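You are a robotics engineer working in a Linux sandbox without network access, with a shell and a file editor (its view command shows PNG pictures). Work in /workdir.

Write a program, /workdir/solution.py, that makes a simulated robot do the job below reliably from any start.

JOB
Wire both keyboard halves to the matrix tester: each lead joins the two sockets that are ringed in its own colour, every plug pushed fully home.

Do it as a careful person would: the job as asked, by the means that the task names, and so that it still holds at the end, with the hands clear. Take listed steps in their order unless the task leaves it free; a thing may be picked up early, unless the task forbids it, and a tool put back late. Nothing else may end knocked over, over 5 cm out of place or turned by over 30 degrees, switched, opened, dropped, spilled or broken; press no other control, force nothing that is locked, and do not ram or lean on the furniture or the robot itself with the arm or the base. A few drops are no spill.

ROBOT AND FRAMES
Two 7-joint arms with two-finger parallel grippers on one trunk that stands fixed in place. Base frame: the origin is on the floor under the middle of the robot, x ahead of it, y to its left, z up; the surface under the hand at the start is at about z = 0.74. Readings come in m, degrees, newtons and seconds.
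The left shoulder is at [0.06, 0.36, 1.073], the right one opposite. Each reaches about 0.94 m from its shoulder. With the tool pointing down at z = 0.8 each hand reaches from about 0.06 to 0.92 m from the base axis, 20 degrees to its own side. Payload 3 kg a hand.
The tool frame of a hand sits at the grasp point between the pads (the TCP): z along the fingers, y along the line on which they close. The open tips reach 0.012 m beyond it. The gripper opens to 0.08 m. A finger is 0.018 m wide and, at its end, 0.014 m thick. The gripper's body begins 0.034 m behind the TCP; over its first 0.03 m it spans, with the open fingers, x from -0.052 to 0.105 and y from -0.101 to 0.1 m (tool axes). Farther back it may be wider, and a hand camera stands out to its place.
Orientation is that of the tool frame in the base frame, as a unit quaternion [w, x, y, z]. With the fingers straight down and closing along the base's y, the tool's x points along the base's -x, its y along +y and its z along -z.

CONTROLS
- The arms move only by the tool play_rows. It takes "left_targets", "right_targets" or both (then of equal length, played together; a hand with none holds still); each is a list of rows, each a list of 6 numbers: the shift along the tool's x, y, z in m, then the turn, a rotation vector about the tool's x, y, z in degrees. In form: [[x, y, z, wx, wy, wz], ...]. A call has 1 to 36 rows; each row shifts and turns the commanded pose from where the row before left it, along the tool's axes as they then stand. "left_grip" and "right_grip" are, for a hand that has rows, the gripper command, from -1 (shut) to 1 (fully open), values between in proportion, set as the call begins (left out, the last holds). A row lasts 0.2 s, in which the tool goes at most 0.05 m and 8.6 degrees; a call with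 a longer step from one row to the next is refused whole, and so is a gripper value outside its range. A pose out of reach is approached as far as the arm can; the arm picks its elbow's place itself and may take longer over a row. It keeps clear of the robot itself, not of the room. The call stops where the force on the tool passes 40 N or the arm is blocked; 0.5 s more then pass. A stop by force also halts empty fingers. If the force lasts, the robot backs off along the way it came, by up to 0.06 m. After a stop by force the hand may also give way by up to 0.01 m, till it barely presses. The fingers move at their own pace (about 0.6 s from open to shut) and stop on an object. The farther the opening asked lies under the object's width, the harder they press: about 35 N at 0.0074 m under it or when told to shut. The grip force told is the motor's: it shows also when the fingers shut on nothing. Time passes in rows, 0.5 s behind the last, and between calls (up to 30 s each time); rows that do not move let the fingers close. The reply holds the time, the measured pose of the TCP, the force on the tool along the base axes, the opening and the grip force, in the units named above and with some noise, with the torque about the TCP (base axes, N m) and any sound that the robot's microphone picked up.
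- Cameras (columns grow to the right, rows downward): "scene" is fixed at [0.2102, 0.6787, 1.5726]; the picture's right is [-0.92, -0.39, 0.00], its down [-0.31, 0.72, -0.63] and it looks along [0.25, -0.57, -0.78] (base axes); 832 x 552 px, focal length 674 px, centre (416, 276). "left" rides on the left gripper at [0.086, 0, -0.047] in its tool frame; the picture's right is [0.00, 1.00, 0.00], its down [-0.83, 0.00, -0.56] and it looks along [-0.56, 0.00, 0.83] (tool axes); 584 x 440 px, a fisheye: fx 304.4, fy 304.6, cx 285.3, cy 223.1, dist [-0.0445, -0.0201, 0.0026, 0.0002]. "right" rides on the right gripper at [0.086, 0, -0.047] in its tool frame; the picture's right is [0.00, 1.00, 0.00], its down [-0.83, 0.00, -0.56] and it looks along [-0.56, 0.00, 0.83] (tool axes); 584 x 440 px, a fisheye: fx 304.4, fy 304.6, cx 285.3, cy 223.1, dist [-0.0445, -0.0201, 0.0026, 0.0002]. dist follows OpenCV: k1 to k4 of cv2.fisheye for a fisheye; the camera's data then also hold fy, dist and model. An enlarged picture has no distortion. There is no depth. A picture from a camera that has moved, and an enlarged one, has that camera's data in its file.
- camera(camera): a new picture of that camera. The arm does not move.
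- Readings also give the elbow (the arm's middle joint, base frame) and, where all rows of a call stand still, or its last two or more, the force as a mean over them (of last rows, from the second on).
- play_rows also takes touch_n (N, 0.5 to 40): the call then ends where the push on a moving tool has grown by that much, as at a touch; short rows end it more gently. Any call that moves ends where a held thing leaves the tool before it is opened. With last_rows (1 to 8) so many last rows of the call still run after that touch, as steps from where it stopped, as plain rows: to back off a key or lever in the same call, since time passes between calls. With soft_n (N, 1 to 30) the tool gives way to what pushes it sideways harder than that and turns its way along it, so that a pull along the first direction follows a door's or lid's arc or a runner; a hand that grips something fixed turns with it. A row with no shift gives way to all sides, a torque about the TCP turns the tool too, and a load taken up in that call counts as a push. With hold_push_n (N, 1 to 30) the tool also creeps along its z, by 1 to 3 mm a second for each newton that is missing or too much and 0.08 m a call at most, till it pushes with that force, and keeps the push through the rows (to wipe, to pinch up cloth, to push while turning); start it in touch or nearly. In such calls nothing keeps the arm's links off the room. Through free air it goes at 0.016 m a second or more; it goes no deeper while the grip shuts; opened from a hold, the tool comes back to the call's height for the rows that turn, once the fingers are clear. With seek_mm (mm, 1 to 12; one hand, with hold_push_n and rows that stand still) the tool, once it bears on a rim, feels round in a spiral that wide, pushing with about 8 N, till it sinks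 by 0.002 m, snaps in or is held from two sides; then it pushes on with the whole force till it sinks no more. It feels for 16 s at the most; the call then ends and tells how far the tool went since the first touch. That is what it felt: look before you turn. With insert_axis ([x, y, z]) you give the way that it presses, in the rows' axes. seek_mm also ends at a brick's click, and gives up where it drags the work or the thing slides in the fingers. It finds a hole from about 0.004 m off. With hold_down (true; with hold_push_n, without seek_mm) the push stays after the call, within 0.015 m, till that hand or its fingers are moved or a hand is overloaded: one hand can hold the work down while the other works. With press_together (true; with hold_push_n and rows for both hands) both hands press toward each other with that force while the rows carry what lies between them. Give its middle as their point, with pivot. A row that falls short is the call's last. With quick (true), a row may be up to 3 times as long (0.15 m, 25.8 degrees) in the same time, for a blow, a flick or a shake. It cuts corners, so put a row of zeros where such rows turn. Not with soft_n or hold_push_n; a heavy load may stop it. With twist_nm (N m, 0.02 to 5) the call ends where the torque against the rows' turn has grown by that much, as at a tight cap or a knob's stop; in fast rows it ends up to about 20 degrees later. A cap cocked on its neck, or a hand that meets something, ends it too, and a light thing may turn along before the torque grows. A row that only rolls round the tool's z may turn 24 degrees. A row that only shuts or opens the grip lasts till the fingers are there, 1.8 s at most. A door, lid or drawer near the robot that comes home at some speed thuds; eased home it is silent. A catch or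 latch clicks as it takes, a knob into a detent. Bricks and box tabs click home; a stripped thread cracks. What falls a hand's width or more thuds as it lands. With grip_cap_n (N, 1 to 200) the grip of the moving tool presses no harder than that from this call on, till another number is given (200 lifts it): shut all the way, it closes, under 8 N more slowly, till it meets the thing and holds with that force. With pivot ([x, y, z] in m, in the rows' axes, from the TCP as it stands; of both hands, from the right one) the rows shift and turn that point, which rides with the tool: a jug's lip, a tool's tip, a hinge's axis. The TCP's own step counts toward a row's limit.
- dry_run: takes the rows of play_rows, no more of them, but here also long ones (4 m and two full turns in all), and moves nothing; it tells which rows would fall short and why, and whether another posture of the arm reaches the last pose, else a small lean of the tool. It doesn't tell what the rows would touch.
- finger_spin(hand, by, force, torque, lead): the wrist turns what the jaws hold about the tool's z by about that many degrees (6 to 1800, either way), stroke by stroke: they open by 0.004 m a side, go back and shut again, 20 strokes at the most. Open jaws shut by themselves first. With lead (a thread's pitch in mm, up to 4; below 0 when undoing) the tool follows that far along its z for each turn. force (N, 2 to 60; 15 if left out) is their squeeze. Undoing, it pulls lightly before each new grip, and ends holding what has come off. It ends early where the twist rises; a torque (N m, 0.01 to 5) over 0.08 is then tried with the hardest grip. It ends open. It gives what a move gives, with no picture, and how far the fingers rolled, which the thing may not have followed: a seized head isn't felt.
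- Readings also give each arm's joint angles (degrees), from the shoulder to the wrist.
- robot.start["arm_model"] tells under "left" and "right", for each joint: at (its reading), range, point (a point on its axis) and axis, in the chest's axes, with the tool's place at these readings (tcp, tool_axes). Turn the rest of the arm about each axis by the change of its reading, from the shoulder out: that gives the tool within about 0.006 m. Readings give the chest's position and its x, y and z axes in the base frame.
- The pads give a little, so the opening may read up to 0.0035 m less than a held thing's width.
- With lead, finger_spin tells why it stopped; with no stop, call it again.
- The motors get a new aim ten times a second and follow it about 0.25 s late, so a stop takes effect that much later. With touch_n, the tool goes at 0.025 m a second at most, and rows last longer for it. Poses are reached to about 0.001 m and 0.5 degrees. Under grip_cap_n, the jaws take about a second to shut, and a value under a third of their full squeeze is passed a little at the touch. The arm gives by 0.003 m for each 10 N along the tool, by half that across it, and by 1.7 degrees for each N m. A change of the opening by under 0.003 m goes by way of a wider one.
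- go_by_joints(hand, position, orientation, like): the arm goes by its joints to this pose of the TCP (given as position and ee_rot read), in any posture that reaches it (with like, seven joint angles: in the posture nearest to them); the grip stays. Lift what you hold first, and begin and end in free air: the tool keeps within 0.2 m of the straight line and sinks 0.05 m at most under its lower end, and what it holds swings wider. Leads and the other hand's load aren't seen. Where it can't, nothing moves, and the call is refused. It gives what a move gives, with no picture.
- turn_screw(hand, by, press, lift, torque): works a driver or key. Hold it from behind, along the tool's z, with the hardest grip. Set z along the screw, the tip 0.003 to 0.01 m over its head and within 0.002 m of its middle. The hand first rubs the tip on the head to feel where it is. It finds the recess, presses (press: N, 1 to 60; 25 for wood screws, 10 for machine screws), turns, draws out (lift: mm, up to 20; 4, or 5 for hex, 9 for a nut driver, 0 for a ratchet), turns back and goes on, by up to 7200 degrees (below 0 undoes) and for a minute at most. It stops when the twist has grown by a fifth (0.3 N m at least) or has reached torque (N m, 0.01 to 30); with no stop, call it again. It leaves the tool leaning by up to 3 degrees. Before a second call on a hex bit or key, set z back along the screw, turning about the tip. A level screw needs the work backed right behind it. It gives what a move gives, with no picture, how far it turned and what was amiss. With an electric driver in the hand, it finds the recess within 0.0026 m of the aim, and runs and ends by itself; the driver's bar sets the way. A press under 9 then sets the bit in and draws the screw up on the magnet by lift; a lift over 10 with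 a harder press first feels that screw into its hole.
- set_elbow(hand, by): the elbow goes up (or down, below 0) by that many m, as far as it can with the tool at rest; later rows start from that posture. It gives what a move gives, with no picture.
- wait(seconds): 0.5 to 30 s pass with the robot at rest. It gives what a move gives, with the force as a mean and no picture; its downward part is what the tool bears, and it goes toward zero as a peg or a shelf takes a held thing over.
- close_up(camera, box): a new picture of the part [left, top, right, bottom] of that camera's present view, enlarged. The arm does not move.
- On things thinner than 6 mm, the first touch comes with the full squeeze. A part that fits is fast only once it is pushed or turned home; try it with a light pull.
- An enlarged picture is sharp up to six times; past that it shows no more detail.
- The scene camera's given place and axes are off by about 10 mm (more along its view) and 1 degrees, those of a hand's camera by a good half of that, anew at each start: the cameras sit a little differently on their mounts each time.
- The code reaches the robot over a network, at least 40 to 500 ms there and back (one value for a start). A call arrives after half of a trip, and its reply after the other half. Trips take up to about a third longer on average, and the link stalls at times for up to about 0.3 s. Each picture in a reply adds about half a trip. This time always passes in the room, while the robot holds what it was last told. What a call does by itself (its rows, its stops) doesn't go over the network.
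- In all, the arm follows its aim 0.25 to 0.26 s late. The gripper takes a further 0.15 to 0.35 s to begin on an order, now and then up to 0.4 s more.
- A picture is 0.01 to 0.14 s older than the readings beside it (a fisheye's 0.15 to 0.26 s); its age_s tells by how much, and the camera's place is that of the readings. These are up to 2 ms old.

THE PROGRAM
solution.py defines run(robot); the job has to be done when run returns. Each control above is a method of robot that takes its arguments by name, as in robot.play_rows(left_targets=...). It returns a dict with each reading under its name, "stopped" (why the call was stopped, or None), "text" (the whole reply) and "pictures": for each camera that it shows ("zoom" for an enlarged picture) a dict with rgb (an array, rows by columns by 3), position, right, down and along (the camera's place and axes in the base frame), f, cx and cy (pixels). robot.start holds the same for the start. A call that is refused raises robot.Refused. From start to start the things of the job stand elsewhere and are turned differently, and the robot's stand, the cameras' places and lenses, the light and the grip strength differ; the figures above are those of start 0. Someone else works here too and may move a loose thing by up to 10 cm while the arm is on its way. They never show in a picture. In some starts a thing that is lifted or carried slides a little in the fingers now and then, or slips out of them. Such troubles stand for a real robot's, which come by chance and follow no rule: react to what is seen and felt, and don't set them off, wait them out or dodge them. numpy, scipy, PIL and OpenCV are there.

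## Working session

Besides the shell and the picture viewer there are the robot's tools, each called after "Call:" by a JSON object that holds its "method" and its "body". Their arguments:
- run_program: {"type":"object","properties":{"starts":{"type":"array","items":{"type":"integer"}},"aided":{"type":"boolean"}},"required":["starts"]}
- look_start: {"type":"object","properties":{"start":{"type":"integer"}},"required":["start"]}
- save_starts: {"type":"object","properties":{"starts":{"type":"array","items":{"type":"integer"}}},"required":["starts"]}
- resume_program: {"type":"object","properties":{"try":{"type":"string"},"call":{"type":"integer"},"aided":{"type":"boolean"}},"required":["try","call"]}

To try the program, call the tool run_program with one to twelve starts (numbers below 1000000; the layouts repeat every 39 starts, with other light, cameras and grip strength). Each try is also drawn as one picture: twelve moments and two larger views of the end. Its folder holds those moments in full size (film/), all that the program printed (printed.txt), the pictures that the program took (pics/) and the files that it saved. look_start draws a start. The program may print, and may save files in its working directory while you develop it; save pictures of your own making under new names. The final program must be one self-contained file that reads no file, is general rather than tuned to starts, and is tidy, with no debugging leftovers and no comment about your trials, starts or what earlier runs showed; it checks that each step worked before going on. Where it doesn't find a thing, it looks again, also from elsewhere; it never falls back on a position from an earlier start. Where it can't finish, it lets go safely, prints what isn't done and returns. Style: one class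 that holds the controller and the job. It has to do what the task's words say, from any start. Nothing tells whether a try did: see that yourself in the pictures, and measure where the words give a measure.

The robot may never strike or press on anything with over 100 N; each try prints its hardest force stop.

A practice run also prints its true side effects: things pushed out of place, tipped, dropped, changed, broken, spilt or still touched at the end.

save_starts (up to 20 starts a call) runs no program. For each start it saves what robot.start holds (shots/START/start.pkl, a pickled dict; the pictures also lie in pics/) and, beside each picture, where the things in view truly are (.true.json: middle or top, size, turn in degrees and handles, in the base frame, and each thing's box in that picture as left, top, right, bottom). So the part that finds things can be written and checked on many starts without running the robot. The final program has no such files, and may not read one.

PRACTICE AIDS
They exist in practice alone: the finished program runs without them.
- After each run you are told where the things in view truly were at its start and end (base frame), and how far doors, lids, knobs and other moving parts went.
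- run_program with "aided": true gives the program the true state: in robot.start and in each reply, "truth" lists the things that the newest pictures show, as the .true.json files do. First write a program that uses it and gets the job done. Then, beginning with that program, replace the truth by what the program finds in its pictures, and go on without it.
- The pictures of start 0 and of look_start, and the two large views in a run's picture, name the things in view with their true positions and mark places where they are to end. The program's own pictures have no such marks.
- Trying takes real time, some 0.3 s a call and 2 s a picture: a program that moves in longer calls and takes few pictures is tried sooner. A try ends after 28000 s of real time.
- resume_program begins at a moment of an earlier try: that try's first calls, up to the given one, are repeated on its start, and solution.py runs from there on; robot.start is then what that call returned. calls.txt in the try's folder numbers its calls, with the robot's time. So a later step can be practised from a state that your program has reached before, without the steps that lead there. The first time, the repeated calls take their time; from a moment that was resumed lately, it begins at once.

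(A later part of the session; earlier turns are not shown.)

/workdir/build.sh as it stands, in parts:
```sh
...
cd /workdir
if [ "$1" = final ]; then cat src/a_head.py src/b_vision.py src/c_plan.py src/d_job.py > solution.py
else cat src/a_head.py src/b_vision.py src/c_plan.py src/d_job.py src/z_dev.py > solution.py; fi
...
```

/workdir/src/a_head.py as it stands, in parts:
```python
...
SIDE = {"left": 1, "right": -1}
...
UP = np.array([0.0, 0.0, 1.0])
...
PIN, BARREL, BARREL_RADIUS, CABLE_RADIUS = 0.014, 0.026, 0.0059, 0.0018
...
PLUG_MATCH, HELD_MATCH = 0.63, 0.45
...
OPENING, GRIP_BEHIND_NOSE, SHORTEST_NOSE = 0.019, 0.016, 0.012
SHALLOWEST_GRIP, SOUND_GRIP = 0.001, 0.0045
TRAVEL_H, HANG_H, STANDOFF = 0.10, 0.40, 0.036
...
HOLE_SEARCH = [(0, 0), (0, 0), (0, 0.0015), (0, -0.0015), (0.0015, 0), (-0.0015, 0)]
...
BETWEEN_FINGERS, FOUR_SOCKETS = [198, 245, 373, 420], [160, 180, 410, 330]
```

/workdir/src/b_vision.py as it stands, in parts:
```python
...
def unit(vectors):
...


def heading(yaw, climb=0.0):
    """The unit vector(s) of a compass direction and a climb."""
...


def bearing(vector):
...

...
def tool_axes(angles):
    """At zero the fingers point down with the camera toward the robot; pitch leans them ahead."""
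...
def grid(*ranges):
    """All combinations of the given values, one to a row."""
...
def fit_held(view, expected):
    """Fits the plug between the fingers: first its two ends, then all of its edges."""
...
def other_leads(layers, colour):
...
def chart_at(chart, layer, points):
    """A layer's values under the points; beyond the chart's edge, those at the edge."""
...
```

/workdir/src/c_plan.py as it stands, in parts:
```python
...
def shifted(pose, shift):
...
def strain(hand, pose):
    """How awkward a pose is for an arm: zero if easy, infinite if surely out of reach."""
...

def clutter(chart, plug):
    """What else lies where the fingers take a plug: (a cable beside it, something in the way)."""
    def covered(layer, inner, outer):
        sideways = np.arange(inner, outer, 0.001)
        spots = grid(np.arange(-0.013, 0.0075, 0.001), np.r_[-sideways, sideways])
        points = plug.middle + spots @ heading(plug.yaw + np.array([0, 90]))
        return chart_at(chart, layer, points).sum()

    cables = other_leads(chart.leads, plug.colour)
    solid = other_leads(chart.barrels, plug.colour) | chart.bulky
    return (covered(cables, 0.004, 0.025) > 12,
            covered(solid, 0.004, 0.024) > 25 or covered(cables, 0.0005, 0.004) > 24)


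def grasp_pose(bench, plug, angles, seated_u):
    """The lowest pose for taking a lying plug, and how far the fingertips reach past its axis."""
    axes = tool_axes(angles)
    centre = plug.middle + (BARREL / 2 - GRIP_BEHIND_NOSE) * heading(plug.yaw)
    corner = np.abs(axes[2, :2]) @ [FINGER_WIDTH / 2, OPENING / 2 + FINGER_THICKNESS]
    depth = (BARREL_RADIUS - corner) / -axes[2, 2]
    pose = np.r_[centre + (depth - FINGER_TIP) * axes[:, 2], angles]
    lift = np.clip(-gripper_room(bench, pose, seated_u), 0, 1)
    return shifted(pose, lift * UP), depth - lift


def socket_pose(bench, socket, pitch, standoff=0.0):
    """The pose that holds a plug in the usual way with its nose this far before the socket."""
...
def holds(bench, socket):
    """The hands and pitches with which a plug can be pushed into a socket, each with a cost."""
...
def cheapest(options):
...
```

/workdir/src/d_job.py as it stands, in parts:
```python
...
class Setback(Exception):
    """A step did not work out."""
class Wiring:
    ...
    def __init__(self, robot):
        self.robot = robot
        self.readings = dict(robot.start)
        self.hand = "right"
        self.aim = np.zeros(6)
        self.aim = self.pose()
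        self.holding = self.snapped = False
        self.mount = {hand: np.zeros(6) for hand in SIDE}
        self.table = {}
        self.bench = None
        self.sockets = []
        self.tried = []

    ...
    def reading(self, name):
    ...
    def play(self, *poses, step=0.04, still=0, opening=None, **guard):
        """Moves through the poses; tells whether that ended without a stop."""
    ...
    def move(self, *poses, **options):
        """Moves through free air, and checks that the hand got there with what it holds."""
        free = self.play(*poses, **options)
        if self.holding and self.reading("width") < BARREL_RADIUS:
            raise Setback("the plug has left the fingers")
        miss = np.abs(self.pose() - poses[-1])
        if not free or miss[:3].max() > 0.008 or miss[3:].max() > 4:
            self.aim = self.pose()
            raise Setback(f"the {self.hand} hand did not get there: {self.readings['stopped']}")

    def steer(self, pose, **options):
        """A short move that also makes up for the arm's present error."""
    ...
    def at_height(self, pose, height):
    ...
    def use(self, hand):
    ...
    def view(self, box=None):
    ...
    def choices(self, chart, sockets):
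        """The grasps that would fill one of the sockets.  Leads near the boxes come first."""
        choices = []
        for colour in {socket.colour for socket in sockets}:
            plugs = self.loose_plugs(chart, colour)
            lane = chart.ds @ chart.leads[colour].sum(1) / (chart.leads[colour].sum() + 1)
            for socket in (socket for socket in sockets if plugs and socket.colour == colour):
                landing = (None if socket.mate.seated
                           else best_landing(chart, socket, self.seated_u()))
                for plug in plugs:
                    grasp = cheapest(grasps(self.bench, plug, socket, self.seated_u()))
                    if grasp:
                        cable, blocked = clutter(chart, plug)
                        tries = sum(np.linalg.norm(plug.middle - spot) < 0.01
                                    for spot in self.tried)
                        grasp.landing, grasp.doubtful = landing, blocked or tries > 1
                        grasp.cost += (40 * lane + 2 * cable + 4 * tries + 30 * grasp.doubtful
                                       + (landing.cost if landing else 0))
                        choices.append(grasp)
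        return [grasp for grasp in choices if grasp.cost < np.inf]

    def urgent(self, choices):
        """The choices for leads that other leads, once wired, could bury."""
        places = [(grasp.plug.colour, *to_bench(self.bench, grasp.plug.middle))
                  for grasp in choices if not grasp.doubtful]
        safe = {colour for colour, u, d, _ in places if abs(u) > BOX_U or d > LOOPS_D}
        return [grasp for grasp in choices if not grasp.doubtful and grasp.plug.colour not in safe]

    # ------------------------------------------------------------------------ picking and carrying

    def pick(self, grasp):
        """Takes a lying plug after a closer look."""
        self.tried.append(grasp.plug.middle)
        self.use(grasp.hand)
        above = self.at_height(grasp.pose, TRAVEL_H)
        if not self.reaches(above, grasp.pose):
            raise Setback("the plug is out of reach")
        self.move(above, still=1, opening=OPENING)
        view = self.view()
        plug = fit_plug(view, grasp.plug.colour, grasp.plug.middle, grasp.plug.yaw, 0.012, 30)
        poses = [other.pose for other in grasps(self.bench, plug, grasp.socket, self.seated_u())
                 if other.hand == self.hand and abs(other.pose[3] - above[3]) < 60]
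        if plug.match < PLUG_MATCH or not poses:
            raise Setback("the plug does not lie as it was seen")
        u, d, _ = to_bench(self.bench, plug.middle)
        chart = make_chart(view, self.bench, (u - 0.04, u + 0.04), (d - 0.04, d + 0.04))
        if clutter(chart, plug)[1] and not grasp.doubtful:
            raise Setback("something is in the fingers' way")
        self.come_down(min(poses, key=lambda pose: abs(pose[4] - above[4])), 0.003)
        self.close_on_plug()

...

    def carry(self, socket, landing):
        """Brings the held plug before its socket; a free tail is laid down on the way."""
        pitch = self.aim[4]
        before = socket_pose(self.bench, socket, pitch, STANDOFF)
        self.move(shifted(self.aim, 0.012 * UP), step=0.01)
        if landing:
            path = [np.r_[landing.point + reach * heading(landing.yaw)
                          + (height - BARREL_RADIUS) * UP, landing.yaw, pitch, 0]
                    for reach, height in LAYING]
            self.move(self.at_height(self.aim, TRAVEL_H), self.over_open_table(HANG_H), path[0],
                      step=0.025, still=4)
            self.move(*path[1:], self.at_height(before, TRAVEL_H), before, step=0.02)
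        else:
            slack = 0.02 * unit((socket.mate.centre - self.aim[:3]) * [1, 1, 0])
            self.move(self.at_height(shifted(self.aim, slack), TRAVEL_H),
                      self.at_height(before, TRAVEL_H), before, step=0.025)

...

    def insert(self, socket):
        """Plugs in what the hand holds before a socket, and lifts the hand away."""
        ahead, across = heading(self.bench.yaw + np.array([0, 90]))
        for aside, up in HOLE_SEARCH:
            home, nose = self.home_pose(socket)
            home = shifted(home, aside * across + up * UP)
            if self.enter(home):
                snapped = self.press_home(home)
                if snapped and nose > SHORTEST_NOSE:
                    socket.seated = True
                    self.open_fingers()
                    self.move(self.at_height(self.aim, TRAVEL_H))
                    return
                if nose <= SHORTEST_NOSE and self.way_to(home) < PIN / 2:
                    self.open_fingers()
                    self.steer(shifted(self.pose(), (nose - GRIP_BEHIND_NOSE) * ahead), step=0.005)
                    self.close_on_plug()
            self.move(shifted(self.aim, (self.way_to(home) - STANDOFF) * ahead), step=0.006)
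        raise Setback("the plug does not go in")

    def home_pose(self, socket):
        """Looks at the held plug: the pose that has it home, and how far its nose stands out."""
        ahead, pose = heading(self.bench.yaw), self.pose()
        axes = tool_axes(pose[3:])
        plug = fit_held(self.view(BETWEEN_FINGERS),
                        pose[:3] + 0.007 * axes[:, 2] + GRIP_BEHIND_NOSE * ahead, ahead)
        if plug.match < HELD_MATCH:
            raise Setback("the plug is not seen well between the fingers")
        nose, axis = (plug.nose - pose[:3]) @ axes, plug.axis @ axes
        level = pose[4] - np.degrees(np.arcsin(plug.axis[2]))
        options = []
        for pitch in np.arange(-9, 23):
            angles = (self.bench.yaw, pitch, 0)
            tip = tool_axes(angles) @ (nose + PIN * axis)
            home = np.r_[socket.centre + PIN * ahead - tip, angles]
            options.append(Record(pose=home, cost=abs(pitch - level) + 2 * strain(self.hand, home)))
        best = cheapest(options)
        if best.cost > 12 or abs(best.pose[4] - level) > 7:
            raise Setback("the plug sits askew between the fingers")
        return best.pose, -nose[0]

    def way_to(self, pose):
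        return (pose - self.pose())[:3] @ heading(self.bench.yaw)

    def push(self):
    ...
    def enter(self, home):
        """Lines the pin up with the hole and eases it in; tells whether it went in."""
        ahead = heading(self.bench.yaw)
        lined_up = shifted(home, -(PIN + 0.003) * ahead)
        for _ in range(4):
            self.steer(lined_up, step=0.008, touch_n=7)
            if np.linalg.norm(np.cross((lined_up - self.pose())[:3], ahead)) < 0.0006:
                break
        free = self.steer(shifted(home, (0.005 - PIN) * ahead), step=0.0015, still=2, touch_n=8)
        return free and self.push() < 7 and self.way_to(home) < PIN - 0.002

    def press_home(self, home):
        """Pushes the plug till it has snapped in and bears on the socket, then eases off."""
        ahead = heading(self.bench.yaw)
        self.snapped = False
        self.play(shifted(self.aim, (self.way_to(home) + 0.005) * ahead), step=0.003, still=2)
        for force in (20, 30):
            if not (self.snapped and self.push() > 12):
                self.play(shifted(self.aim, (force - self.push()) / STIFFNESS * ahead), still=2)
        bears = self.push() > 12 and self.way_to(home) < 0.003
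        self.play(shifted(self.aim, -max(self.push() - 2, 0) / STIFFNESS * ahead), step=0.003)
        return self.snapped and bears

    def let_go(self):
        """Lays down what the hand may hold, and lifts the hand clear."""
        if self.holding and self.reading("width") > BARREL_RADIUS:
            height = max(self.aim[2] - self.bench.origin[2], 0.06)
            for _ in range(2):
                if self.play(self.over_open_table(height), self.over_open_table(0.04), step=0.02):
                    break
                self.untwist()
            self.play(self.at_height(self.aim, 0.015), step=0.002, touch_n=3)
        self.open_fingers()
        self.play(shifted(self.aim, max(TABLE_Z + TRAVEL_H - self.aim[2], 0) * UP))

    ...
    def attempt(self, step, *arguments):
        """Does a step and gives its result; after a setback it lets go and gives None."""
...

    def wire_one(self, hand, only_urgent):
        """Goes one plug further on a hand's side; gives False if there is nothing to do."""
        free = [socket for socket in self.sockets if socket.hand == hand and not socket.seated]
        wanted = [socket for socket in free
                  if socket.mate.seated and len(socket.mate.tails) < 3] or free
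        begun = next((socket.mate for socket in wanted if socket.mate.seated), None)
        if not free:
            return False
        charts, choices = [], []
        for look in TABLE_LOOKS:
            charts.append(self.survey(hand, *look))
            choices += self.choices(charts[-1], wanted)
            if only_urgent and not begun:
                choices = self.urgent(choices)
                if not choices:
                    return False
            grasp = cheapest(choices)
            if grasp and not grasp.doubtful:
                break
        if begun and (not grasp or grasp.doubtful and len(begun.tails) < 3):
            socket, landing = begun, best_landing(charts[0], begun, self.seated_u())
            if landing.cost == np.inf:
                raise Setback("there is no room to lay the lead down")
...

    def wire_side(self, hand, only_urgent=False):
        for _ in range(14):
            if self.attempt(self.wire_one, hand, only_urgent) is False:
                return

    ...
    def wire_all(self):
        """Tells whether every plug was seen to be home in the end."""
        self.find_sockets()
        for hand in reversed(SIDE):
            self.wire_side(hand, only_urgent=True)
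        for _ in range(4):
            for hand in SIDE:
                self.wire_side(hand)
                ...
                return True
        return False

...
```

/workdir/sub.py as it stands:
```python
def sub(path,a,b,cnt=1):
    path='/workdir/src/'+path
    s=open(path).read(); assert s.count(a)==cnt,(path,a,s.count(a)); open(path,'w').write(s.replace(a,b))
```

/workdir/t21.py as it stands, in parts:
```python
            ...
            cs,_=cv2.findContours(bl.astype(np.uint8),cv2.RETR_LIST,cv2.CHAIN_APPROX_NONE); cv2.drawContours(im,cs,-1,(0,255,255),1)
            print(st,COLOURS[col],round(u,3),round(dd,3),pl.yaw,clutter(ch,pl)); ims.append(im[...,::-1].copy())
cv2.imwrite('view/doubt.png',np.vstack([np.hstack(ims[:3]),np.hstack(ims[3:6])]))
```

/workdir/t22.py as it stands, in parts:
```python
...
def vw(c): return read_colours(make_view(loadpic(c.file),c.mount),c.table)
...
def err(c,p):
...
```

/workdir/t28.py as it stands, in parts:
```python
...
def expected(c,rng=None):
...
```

```bash
cd /workdir && cat > t33.py <<'E'
from t28 import *
rng=np.random.default_rng(0)
T=[c for c in C if c.truth][::2]
for name,dx,dz,dc in (('along',0.006,0,0),('z',0,0.003,0),('climb',0,0,12),('all',0.004,0.002,10)):
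    E=[]
    for c in T:
        ex=expected(c); s=rng.choice([-1,1],3); piv=ex.nose-0.016*ex.axis
        ax=heading(bearing(ex.axis),np.degrees(np.arcsin(ex.axis[2]))+dc*s[2]); ex=Record(nose=piv+(0.016+dx*s[0])*ax+dz*s[1]*UP,axis=ax)
        v=vw(c); p=fit_held(v,ex); e=err(c,p); d=e[3]-e[4]; row=[e[0],e[2],d,e[2]+25*np.radians(d),p.match]
        p=fit_held(v,p); e=err(c,p); d=e[3]-e[4]; E.append(row+[e[0],e[2],d,e[2]+25*np.radians(d),p.match])
    E=np.array(E); print(name,'std',E.std(0).round(2),'max',np.abs(E).max(0).round(1),'minmatch',E[:,[4,9]].min(0).round(2),flush=True)
E
python3 t33.py
```

```text
along std [0.91 0.58 0.64 0.53 0.05 0.83 0.61 0.64 0.56 0.05] max [2.3 2.1 2.3 2.  1.  1.9 2.3 2.1 2.1 1. ] minmatch [0.79 0.76]
z std [0.82 0.62 0.59 0.56 0.05 0.82 0.61 0.62 0.55 0.05] max [1.6 2.4 2.  2.2 1.  1.7 2.3 2.3 2.2 1. ] minmatch [0.81 0.79]
climb std [1.2  0.74 1.07 0.57 0.07 1.2  0.74 0.98 0.56 0.06] max [5.4 3.4 5.2 1.9 1.  6.  3.7 5.4 2.1 1. ] minmatch [0.68 0.66]
all std [2.54 1.26 2.26 0.59 0.09 2.35 1.2  2.02 0.6  0.09] max [7.8 4.9 7.3 2.3 1.  9.  5.4 8.  2.2 1. ] minmatch [0.61 0.55]
```

```bash
cd /workdir && python3 - <<'E'
from sub import sub
# clutter
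s=open('src/c_plan.py').read()
a=s.index('def clutter'); b=s.index('def grasp_pose')
open('src/c_plan.py','w').write(s[:a]+'''def clutter(chart, plug):
    """Whether a cable lies beside a plug or across its sleeve, and whether it can't be taken."""
    def covered(layer, along, aside):
        aside = np.arange(*aside, 0.001)
        spots = grid(np.arange(*along, 0.001), np.r_[-aside, aside])
        points = plug.middle + spots @ heading(plug.yaw + np.array([0, 90]))
        return chart_at(chart, layer, points).sum()

    cables = other_leads(chart.leads, plug.colour)
    solid = other_leads(chart.barrels, plug.colour) | chart.bulky
    fingers = (-0.013, 0.0075)
    return Record(beside=covered(cables, fingers, (0.004, 0.025)) > 12,
                  across=covered(cables, (-0.045, -0.013), (0.0005, 0.002)) > 8,
                  blocked=(covered(solid, fingers, (0.004, 0.024)) > 25
                           or covered(cables, fingers, (0.0005, 0.004)) > 24))


'''+s[b:])
J='d_job.py'
sub(J,'''        self.holding = self.snapped = False
''','''        self.held = None
        self.snapped = False
''')
sub(J,'''if self.holding and self.reading("width") < BARREL_RADIUS''','''if self.held and self.reading("width") < BARREL_RADIUS''')
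sub(J,'''                        cable, blocked = clutter(chart, plug)
''','''                        near = clutter(chart, plug)
''')
sub(J,'''                        grasp.landing, grasp.doubtful = landing, blocked or tries > 1
                        grasp.cost += (40 * lane + 2 * cable + 4 * tries + 30 * grasp.doubtful
                                       + (landing.cost if landing else 0))
''','''                        grasp.landing, grasp.crossed = landing, near.across
                        grasp.doubtful = near.blocked or tries > 1
                        grasp.cost += (40 * lane + 2 * near.beside + 6 * near.across + 4 * tries
                                       + 30 * grasp.doubtful + (landing.cost if landing else 0))
''')
sub(J,'''    def urgent(self, choices):
        """The choices for leads that other leads, once wired, could bury."""
''','''    def urgent(self, choices):
        """The choices for leads that other leads, once wired, could bury."""
''')
sub(J,'''    # ------------------------------------------------------------------------ picking''','''    def urgent_and_on_top(self, choices):
        return [grasp for grasp in self.urgent(choices) if not grasp.crossed]

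    # ------------------------------------------------------------------------ picking''')
sub(J,"if clutter(chart, plug)[1] and not","if clutter(chart, plug).blocked and not")
s=open('src/d_job.py').read()
a=s.index('        self.come_down(min('); b=s.index('    def carry')
s=s[:a]+'''        self.come_down(min(poses, key=lambda pose: abs(pose[4] - above[4])))
        self.close_on_plug(plug.middle + BARREL / 2 * heading(plug.yaw), heading(plug.yaw))

    def come_down(self, pose):
        """Lowers the open fingers around a plug, slowly at the end and no farther than a touch."""
        self.move(shifted(pose, 0.012 * UP), step=0.005, touch_n=6)
        if self.steer(shifted(pose, 0.003 * UP), step=0.002, touch_n=3):
            self.steer(pose, step=0.001, touch_n=3)
        if self.pose()[2] > pose[2] + 2.5 * CABLE_RADIUS:
            raise Setback("the hand met something on its way down")

    def close_on_plug(self, nose, axis):
        """Shuts the fingers on the plug with that nose and axis, and notes how they hold it."""
        if not self.play(self.aim, opening=0):
            self.play(shifted(self.aim, 0.001 * UP), still=3, opening=0)
        if not 0.009 < self.reading("width") < 0.0128:
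            raise Setback("the fingers did not close on one plug")
        pose = self.pose()
        centred = tool_axes(pose[3:]) * [1, 0, 1]
        self.held = Record(nose=(nose - pose[:3]) @ centred, axis=unit(axis @ centred))

    def open_fingers(self):
        self.held = None
        self.play(self.aim, opening=OPENING)

    def unplug(self, socket, gap):
        """Draws the plug out of a socket and holds it before that."""
        hold = cheapest(holds(self.bench, socket))
        ahead = heading(self.bench.yaw)
        self.use(hold.hand)
        pose = socket_pose(self.bench, socket, hold.pitch, gap)
        self.move(self.at_height(pose, TRAVEL_H), opening=OPENING)
        self.come_down(pose)
        try:
            self.close_on_plug(socket.centre - gap * ahead, ahead)
        finally:
            socket.seated = not self.held and self.reading("width") > BARREL_RADIUS
        self.move(shifted(self.aim, (gap - STANDOFF) * ahead), step=0.005)

'''+s[b:]
a=s.index('    def insert(self'); b=s.index('    def way_to')
s=s[:a]+'''    def insert(self, socket):
        """Plugs in what the hand holds before a socket, and lifts the hand away."""
        ahead, across = heading(self.bench.yaw + np.array([0, 90]))
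        for aside, up in HOLE_SEARCH:
            home, nose = self.home_pose(socket)
            home = shifted(home, aside * across + up * UP)
            if self.enter(home):
                if self.press_home(home):
                    socket.seated = True
                    self.open_fingers()
                    self.move(self.at_height(self.aim, TRAVEL_H))
                    return
                if nose < SHORTEST_NOSE and self.way_to(home) < PIN / 2:
                    front = socket.centre - self.way_to(home) * ahead
                    self.open_fingers()
                    self.steer(shifted(self.pose(), (nose - GRIP_BEHIND_NOSE) * ahead), step=0.005)
                    self.close_on_plug(front, ahead)
            self.move(shifted(self.aim, (self.way_to(home) - STANDOFF) * ahead), step=0.006)
        raise Setback("the plug does not go in")

    def home_pose(self, socket):
        """Looks at the held plug: the pose that has it home, and how far its nose stands out."""
        pose = self.pose()
        axes = tool_axes(pose[3:])
        expected = Record(nose=pose[:3] + axes @ self.held.nose, axis=axes @ self.held.axis)
        plug = fit_held(self.view(BETWEEN_FINGERS), expected)
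        if plug.match < HELD_MATCH:
            raise Setback("the plug is not seen well between the fingers")
        nose, axis = (plug.nose - pose[:3]) @ axes, plug.axis @ axes
        level = pose[4] - np.degrees(np.arcsin(plug.axis[2]))
        options = []
        for pitch in np.arange(-9, 23):
            angles = (self.bench.yaw, pitch, 0)
            tip = tool_axes(angles) @ (nose + PIN * axis)
            home = np.r_[socket.centre + PIN * heading(self.bench.yaw) - tip, angles]
            options.append(Record(pose=home, cost=abs(pitch - level) + 2 * strain(self.hand, home)))
        best = cheapest(options)
        if best.cost > 12 or abs(best.pose[4] - level) > 7:
            raise Setback("the plug sits askew between the fingers")
        return best.pose, -nose[0]

'''+s[b:]
open('src/d_job.py','w').write(s)
sub(J,"-(PIN + 0.003) * ahead","-(PIN + 0.004) * ahead")
sub(J,'''        free = self.steer(shifted(home, (0.005 - PIN) * ahead), step=0.0015, still=2, touch_n=8)
        return free and self.push() < 7 and self.way_to(home) < PIN - 0.002
''','''        for _ in range(2):
            free = self.steer(shifted(home, (0.005 - PIN) * ahead), step=0.0012, still=2, touch_n=9)
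            if self.way_to(home) < PIN - (0.002 if free and self.push() < 7 else 0.004):
                return True
        return False
''')
sub(J,"self.way_to(home) < 0.003","self.way_to(home) < 0.005")
sub(J,'''if self.holding and self.reading("width") > BARREL''','''if self.held and self.reading("width") > BARREL''')
sub(J,"def wire_one(self, hand, only_urgent):","def wire_one(self, hand, select):")
sub(J,'''            if only_urgent and not begun:
                choices = self.urgent(choices)
''','''            if select and not begun:
                choices = select(choices)
''')
sub(J,'''    def wire_side(self, hand, only_urgent=False):
        for _ in range(14):
            if self.attempt(self.wire_one, hand, only_urgent) is False:''','''    def wire_side(self, hand, select=None):
        """Wires the leads on a hand's side, or only those that select leaves to choose from."""
        for _ in range(14):
            if self.attempt(self.wire_one, hand, select) is False:''')
sub(J,'''        for hand in reversed(SIDE):
            self.wire_side(hand, only_urgent=True)
''','''        for hand, select in (("right", self.urgent_and_on_top), ("left", self.urgent),
                             ("right", self.urgent)):
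            self.wire_side(hand, select)
''')
sub('c_plan.py','''    depth = (BARREL_RADIUS - corner) / -axes[2, 2]
''','''    depth = (BARREL_RADIUS - corner - TABLE_CLEARANCE) / -axes[2, 2]
''')
sub('a_head.py','SHALLOWEST_GRIP, SOUND_GRIP = 0.001, 0.0045','TABLE_CLEARANCE, SHALLOWEST_GRIP, SOUND_GRIP = 0.001, 0.0002, 0.0035')
E
grep -n "holding" src/*; sed -i 's/clutter(ch,pl))/vars(clutter(ch,pl)))/' t21.py; python3 t21.py; python3 t12.py | cut -c1-200; ./build.sh
```

```text
6 pink -0.462 0.012 -86.0 {'beside': np.False_, 'across': np.False_, 'blocked': np.False_}
9 pink -0.317 0.079 -91.5 {'beside': np.True_, 'across': np.False_, 'blocked': np.False_}
11 yellow 0.395 0.076 94.5 {'beside': np.False_, 'across': np.False_, 'blocked': np.False_}
11 red 0.315 0.081 97.5 {'beside': np.True_, 'across': np.False_, 'blocked': np.False_}
16 blue 0.028 0.056 84.0 {'beside': np.True_, 'across': np.True_, 'blocked': np.False_}
19 yellow 0.444 0.057 94.0 {'beside': np.False_, 'across': np.False_, 'blocked': np.False_}
6 l 2s  | ye! 4.9 l(-1,7) p0 r8 s6 L0.1(33,13) | re 6.3 l(40,18) p0 r0 s28 L0.0(3,21) | or 8.3 l(47,22) p0 r0 s32 L0.0(7,21) | gr 11.6 l(28,19) p0 r0 s24 L0.0(1,22)
6 r 2s  | pi 0.8 r(-46,1) p0 r0 s-32 L0.0(-8,22) | bl! 4.7 r(-32,12) p0 r0 s-2 L0.0(-28,17) | wh 5.7 r(-3,15) p0 r0 s-13 L0.0(-38,19) | pu 10.2 r(-31,23) p0 r0 s-6 L0.0(-28,24)
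8 l 2s  | ye 3.8 l(43,3) p5 r0 s6 L0.4(30,22) | re 5.4 l(37,12) p0 r0 s28 L0.0(1,14) | gr 9.2 l(39,17) p10 r0 s2 L0.0(27,21) | or 9.2 l(7,25) p0 r0 s9 L0.0(33,22)
8 r 2s  | pi 4.1 r(-38,10) p0 r0 s-9 L0.0(-36,15) | bl! 4.5 r(-2,5) p0 r-9 s-2 L0.0(-29,15) | wh 7.7 r(-39,22) p0 r0 s-13 L0.0(-36,23) | pu 10.7 r(-36,30) p0 r0 s-6 L0.0(-33,15)
9 l 2s  | ye! 5.9 l(-4,10) p0 r6 s6 L1.2(29,23) | re 6.2 l(38,15) p0 r0 s28 L0.0(3,19) | gr 8.4 l(10,21) p0 r0 s2 L0.0(26,22) | or 9.8 l(4,26) p0 r0 s9 L0.2(37,9)
9 r 2s  | bl 3.8 r(-11,14) p0 r0 s-2 L0.0(-29,15) | pi! 6.3 r(-32,8) p0 r6 s-9 L0.0(-36,14) | wh 8.7 r(-39,21) p0 r0 s-13 L0.0(-38,19) | pu 9.2 r(-14,19) p0 r0 s-6 L0.0(-33,15)
11 l 2s  | ye 2.2 l(40,8) p0 r0 s21 L0.5(-5,18) | re! 6.2 l(32,8) p0 r-6 s13 L0.0(37,21) | gr 7.3 l(3,16) p0 r0 s24 L1.5(-1,18) | or 9.1 l(6,28) p0 r0 s32 L0.0(9,24)
11 r 2s  | pi 4.4 r(-5,12) p0 r0 s-9 L0.0(-34,20) | bl 4.6 r(-14,17) p0 r0 s-2 L0.0(-27,20) | wh 5.2 r(-48,14) p0 r0 s-13 L0.0(-38,19) | pu 9.8 r(-38,26) p0 r0 s-6 L0.0(-28,24)
12 l 2s  | re 4.0 l(40,7) p0 r0 s28 L0.8(-0,10) | ye 5.4 l(37,11) p0 r0 s21 L0.0(-7,13) | gr 8.5 l(4,25) p0 r0 s24 L0.0(2,24) | or 9.0 l(13,27) p0 r0 s9 L0.0(32,24)
12 r 2s  | pi! 3.8 r(-8,6) p0 r-8 s-32 L0.0(-4,13) | bl 4.6 r(-49,5) p0 r0 s-2 L0.4(-27,19) | wh 6.1 r(-4,19) p0 r0 s-13 L0.0(-40,15) | pu 8.5 r(-50,20) p0 r0 s-6 L0.1(-31,19)
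14 l 2s  | re 4.5 l(40,15) p0 r0 s28 L0.0(6,24) | gr! 5.5 l(3,15) p10 r0 s2 L0.0(27,19) | or 8.7 l(13,24) p0 r0 s32 L0.0(9,24) | ye! 8.7 l(26,10) p5 r-6 s6 L0.0(31,19)
14 r 2s  | pi 3.0 r(-6,11) p0 r-3 s-9 L0.0(-37,10) | bl 6.6 r(-6,17) p0 r0 s-2 L0.0(-30,13) | wh 7.9 r(-14,22) p0 r0 s-28 L1.4(0,10) | pu 10.3 r(-38,25) p0 r0 s-21 L0.0(2,24)
15 l 2s  | ye 4.1 l(38,11) p0 r0 s6 L0.3(33,13) | re! 6.0 l(0,5) p0 r9 s13 L1.7(39,16)
15 r 1s  | bl 17.3 r(-49,5) p0 r0 s-24 L16.0(-2,24)
16 l 2s  | ye 4.8 l(40,9) p0 r0 s21 L0.5(-3,22) | re! 6.2 l(27,16) p0 r0 s13 L1.1(40,15) | or 8.1 l(3,17) p0 r0 s32 L0.0(7,21) | gr 10.8 l(36,19) p0 r0 s24 L1.5(2,24)
16 r 2s  | pi 5.0 r(-7,13) p0 r0 s-9 L0.0(-33,22) | wh 6.1 r(-15,20) p0 r0 s-13 L0.0(-37,22) | pu 10.6 r(-10,26) p0 r0 s-6 L0.0(-28,24) | bl! 12.9 r(3,6) p0 r-8 s-2 L0.1(-25,22)
19 l 2s  | ye 1.7 l(44,6) p0 r0 s6 L0.0(30,21) | re 5.8 l(9,15) p0 r0 s13 L0.0(38,20) | gr 5.9 l(10,19) p0 r0 s2 L0.0(27,21) | or 9.3 l(2,27) p0 r0 s9 L0.0(32,24)
19 r 3s  | pi! 3.8 r(-33,12) p0 r0 s-9 L0.6(-37,13) | bl 3.9 r(-51,12) p0 r0 s-24 L0.8(4,11) | wh 6.7 r(-36,19) p0 r0 s-13 L0.0(-38,20) | pu 9.5 r(-30,22) p0 r0 s-21 L0.5(4,21)
1174 solution.py
```

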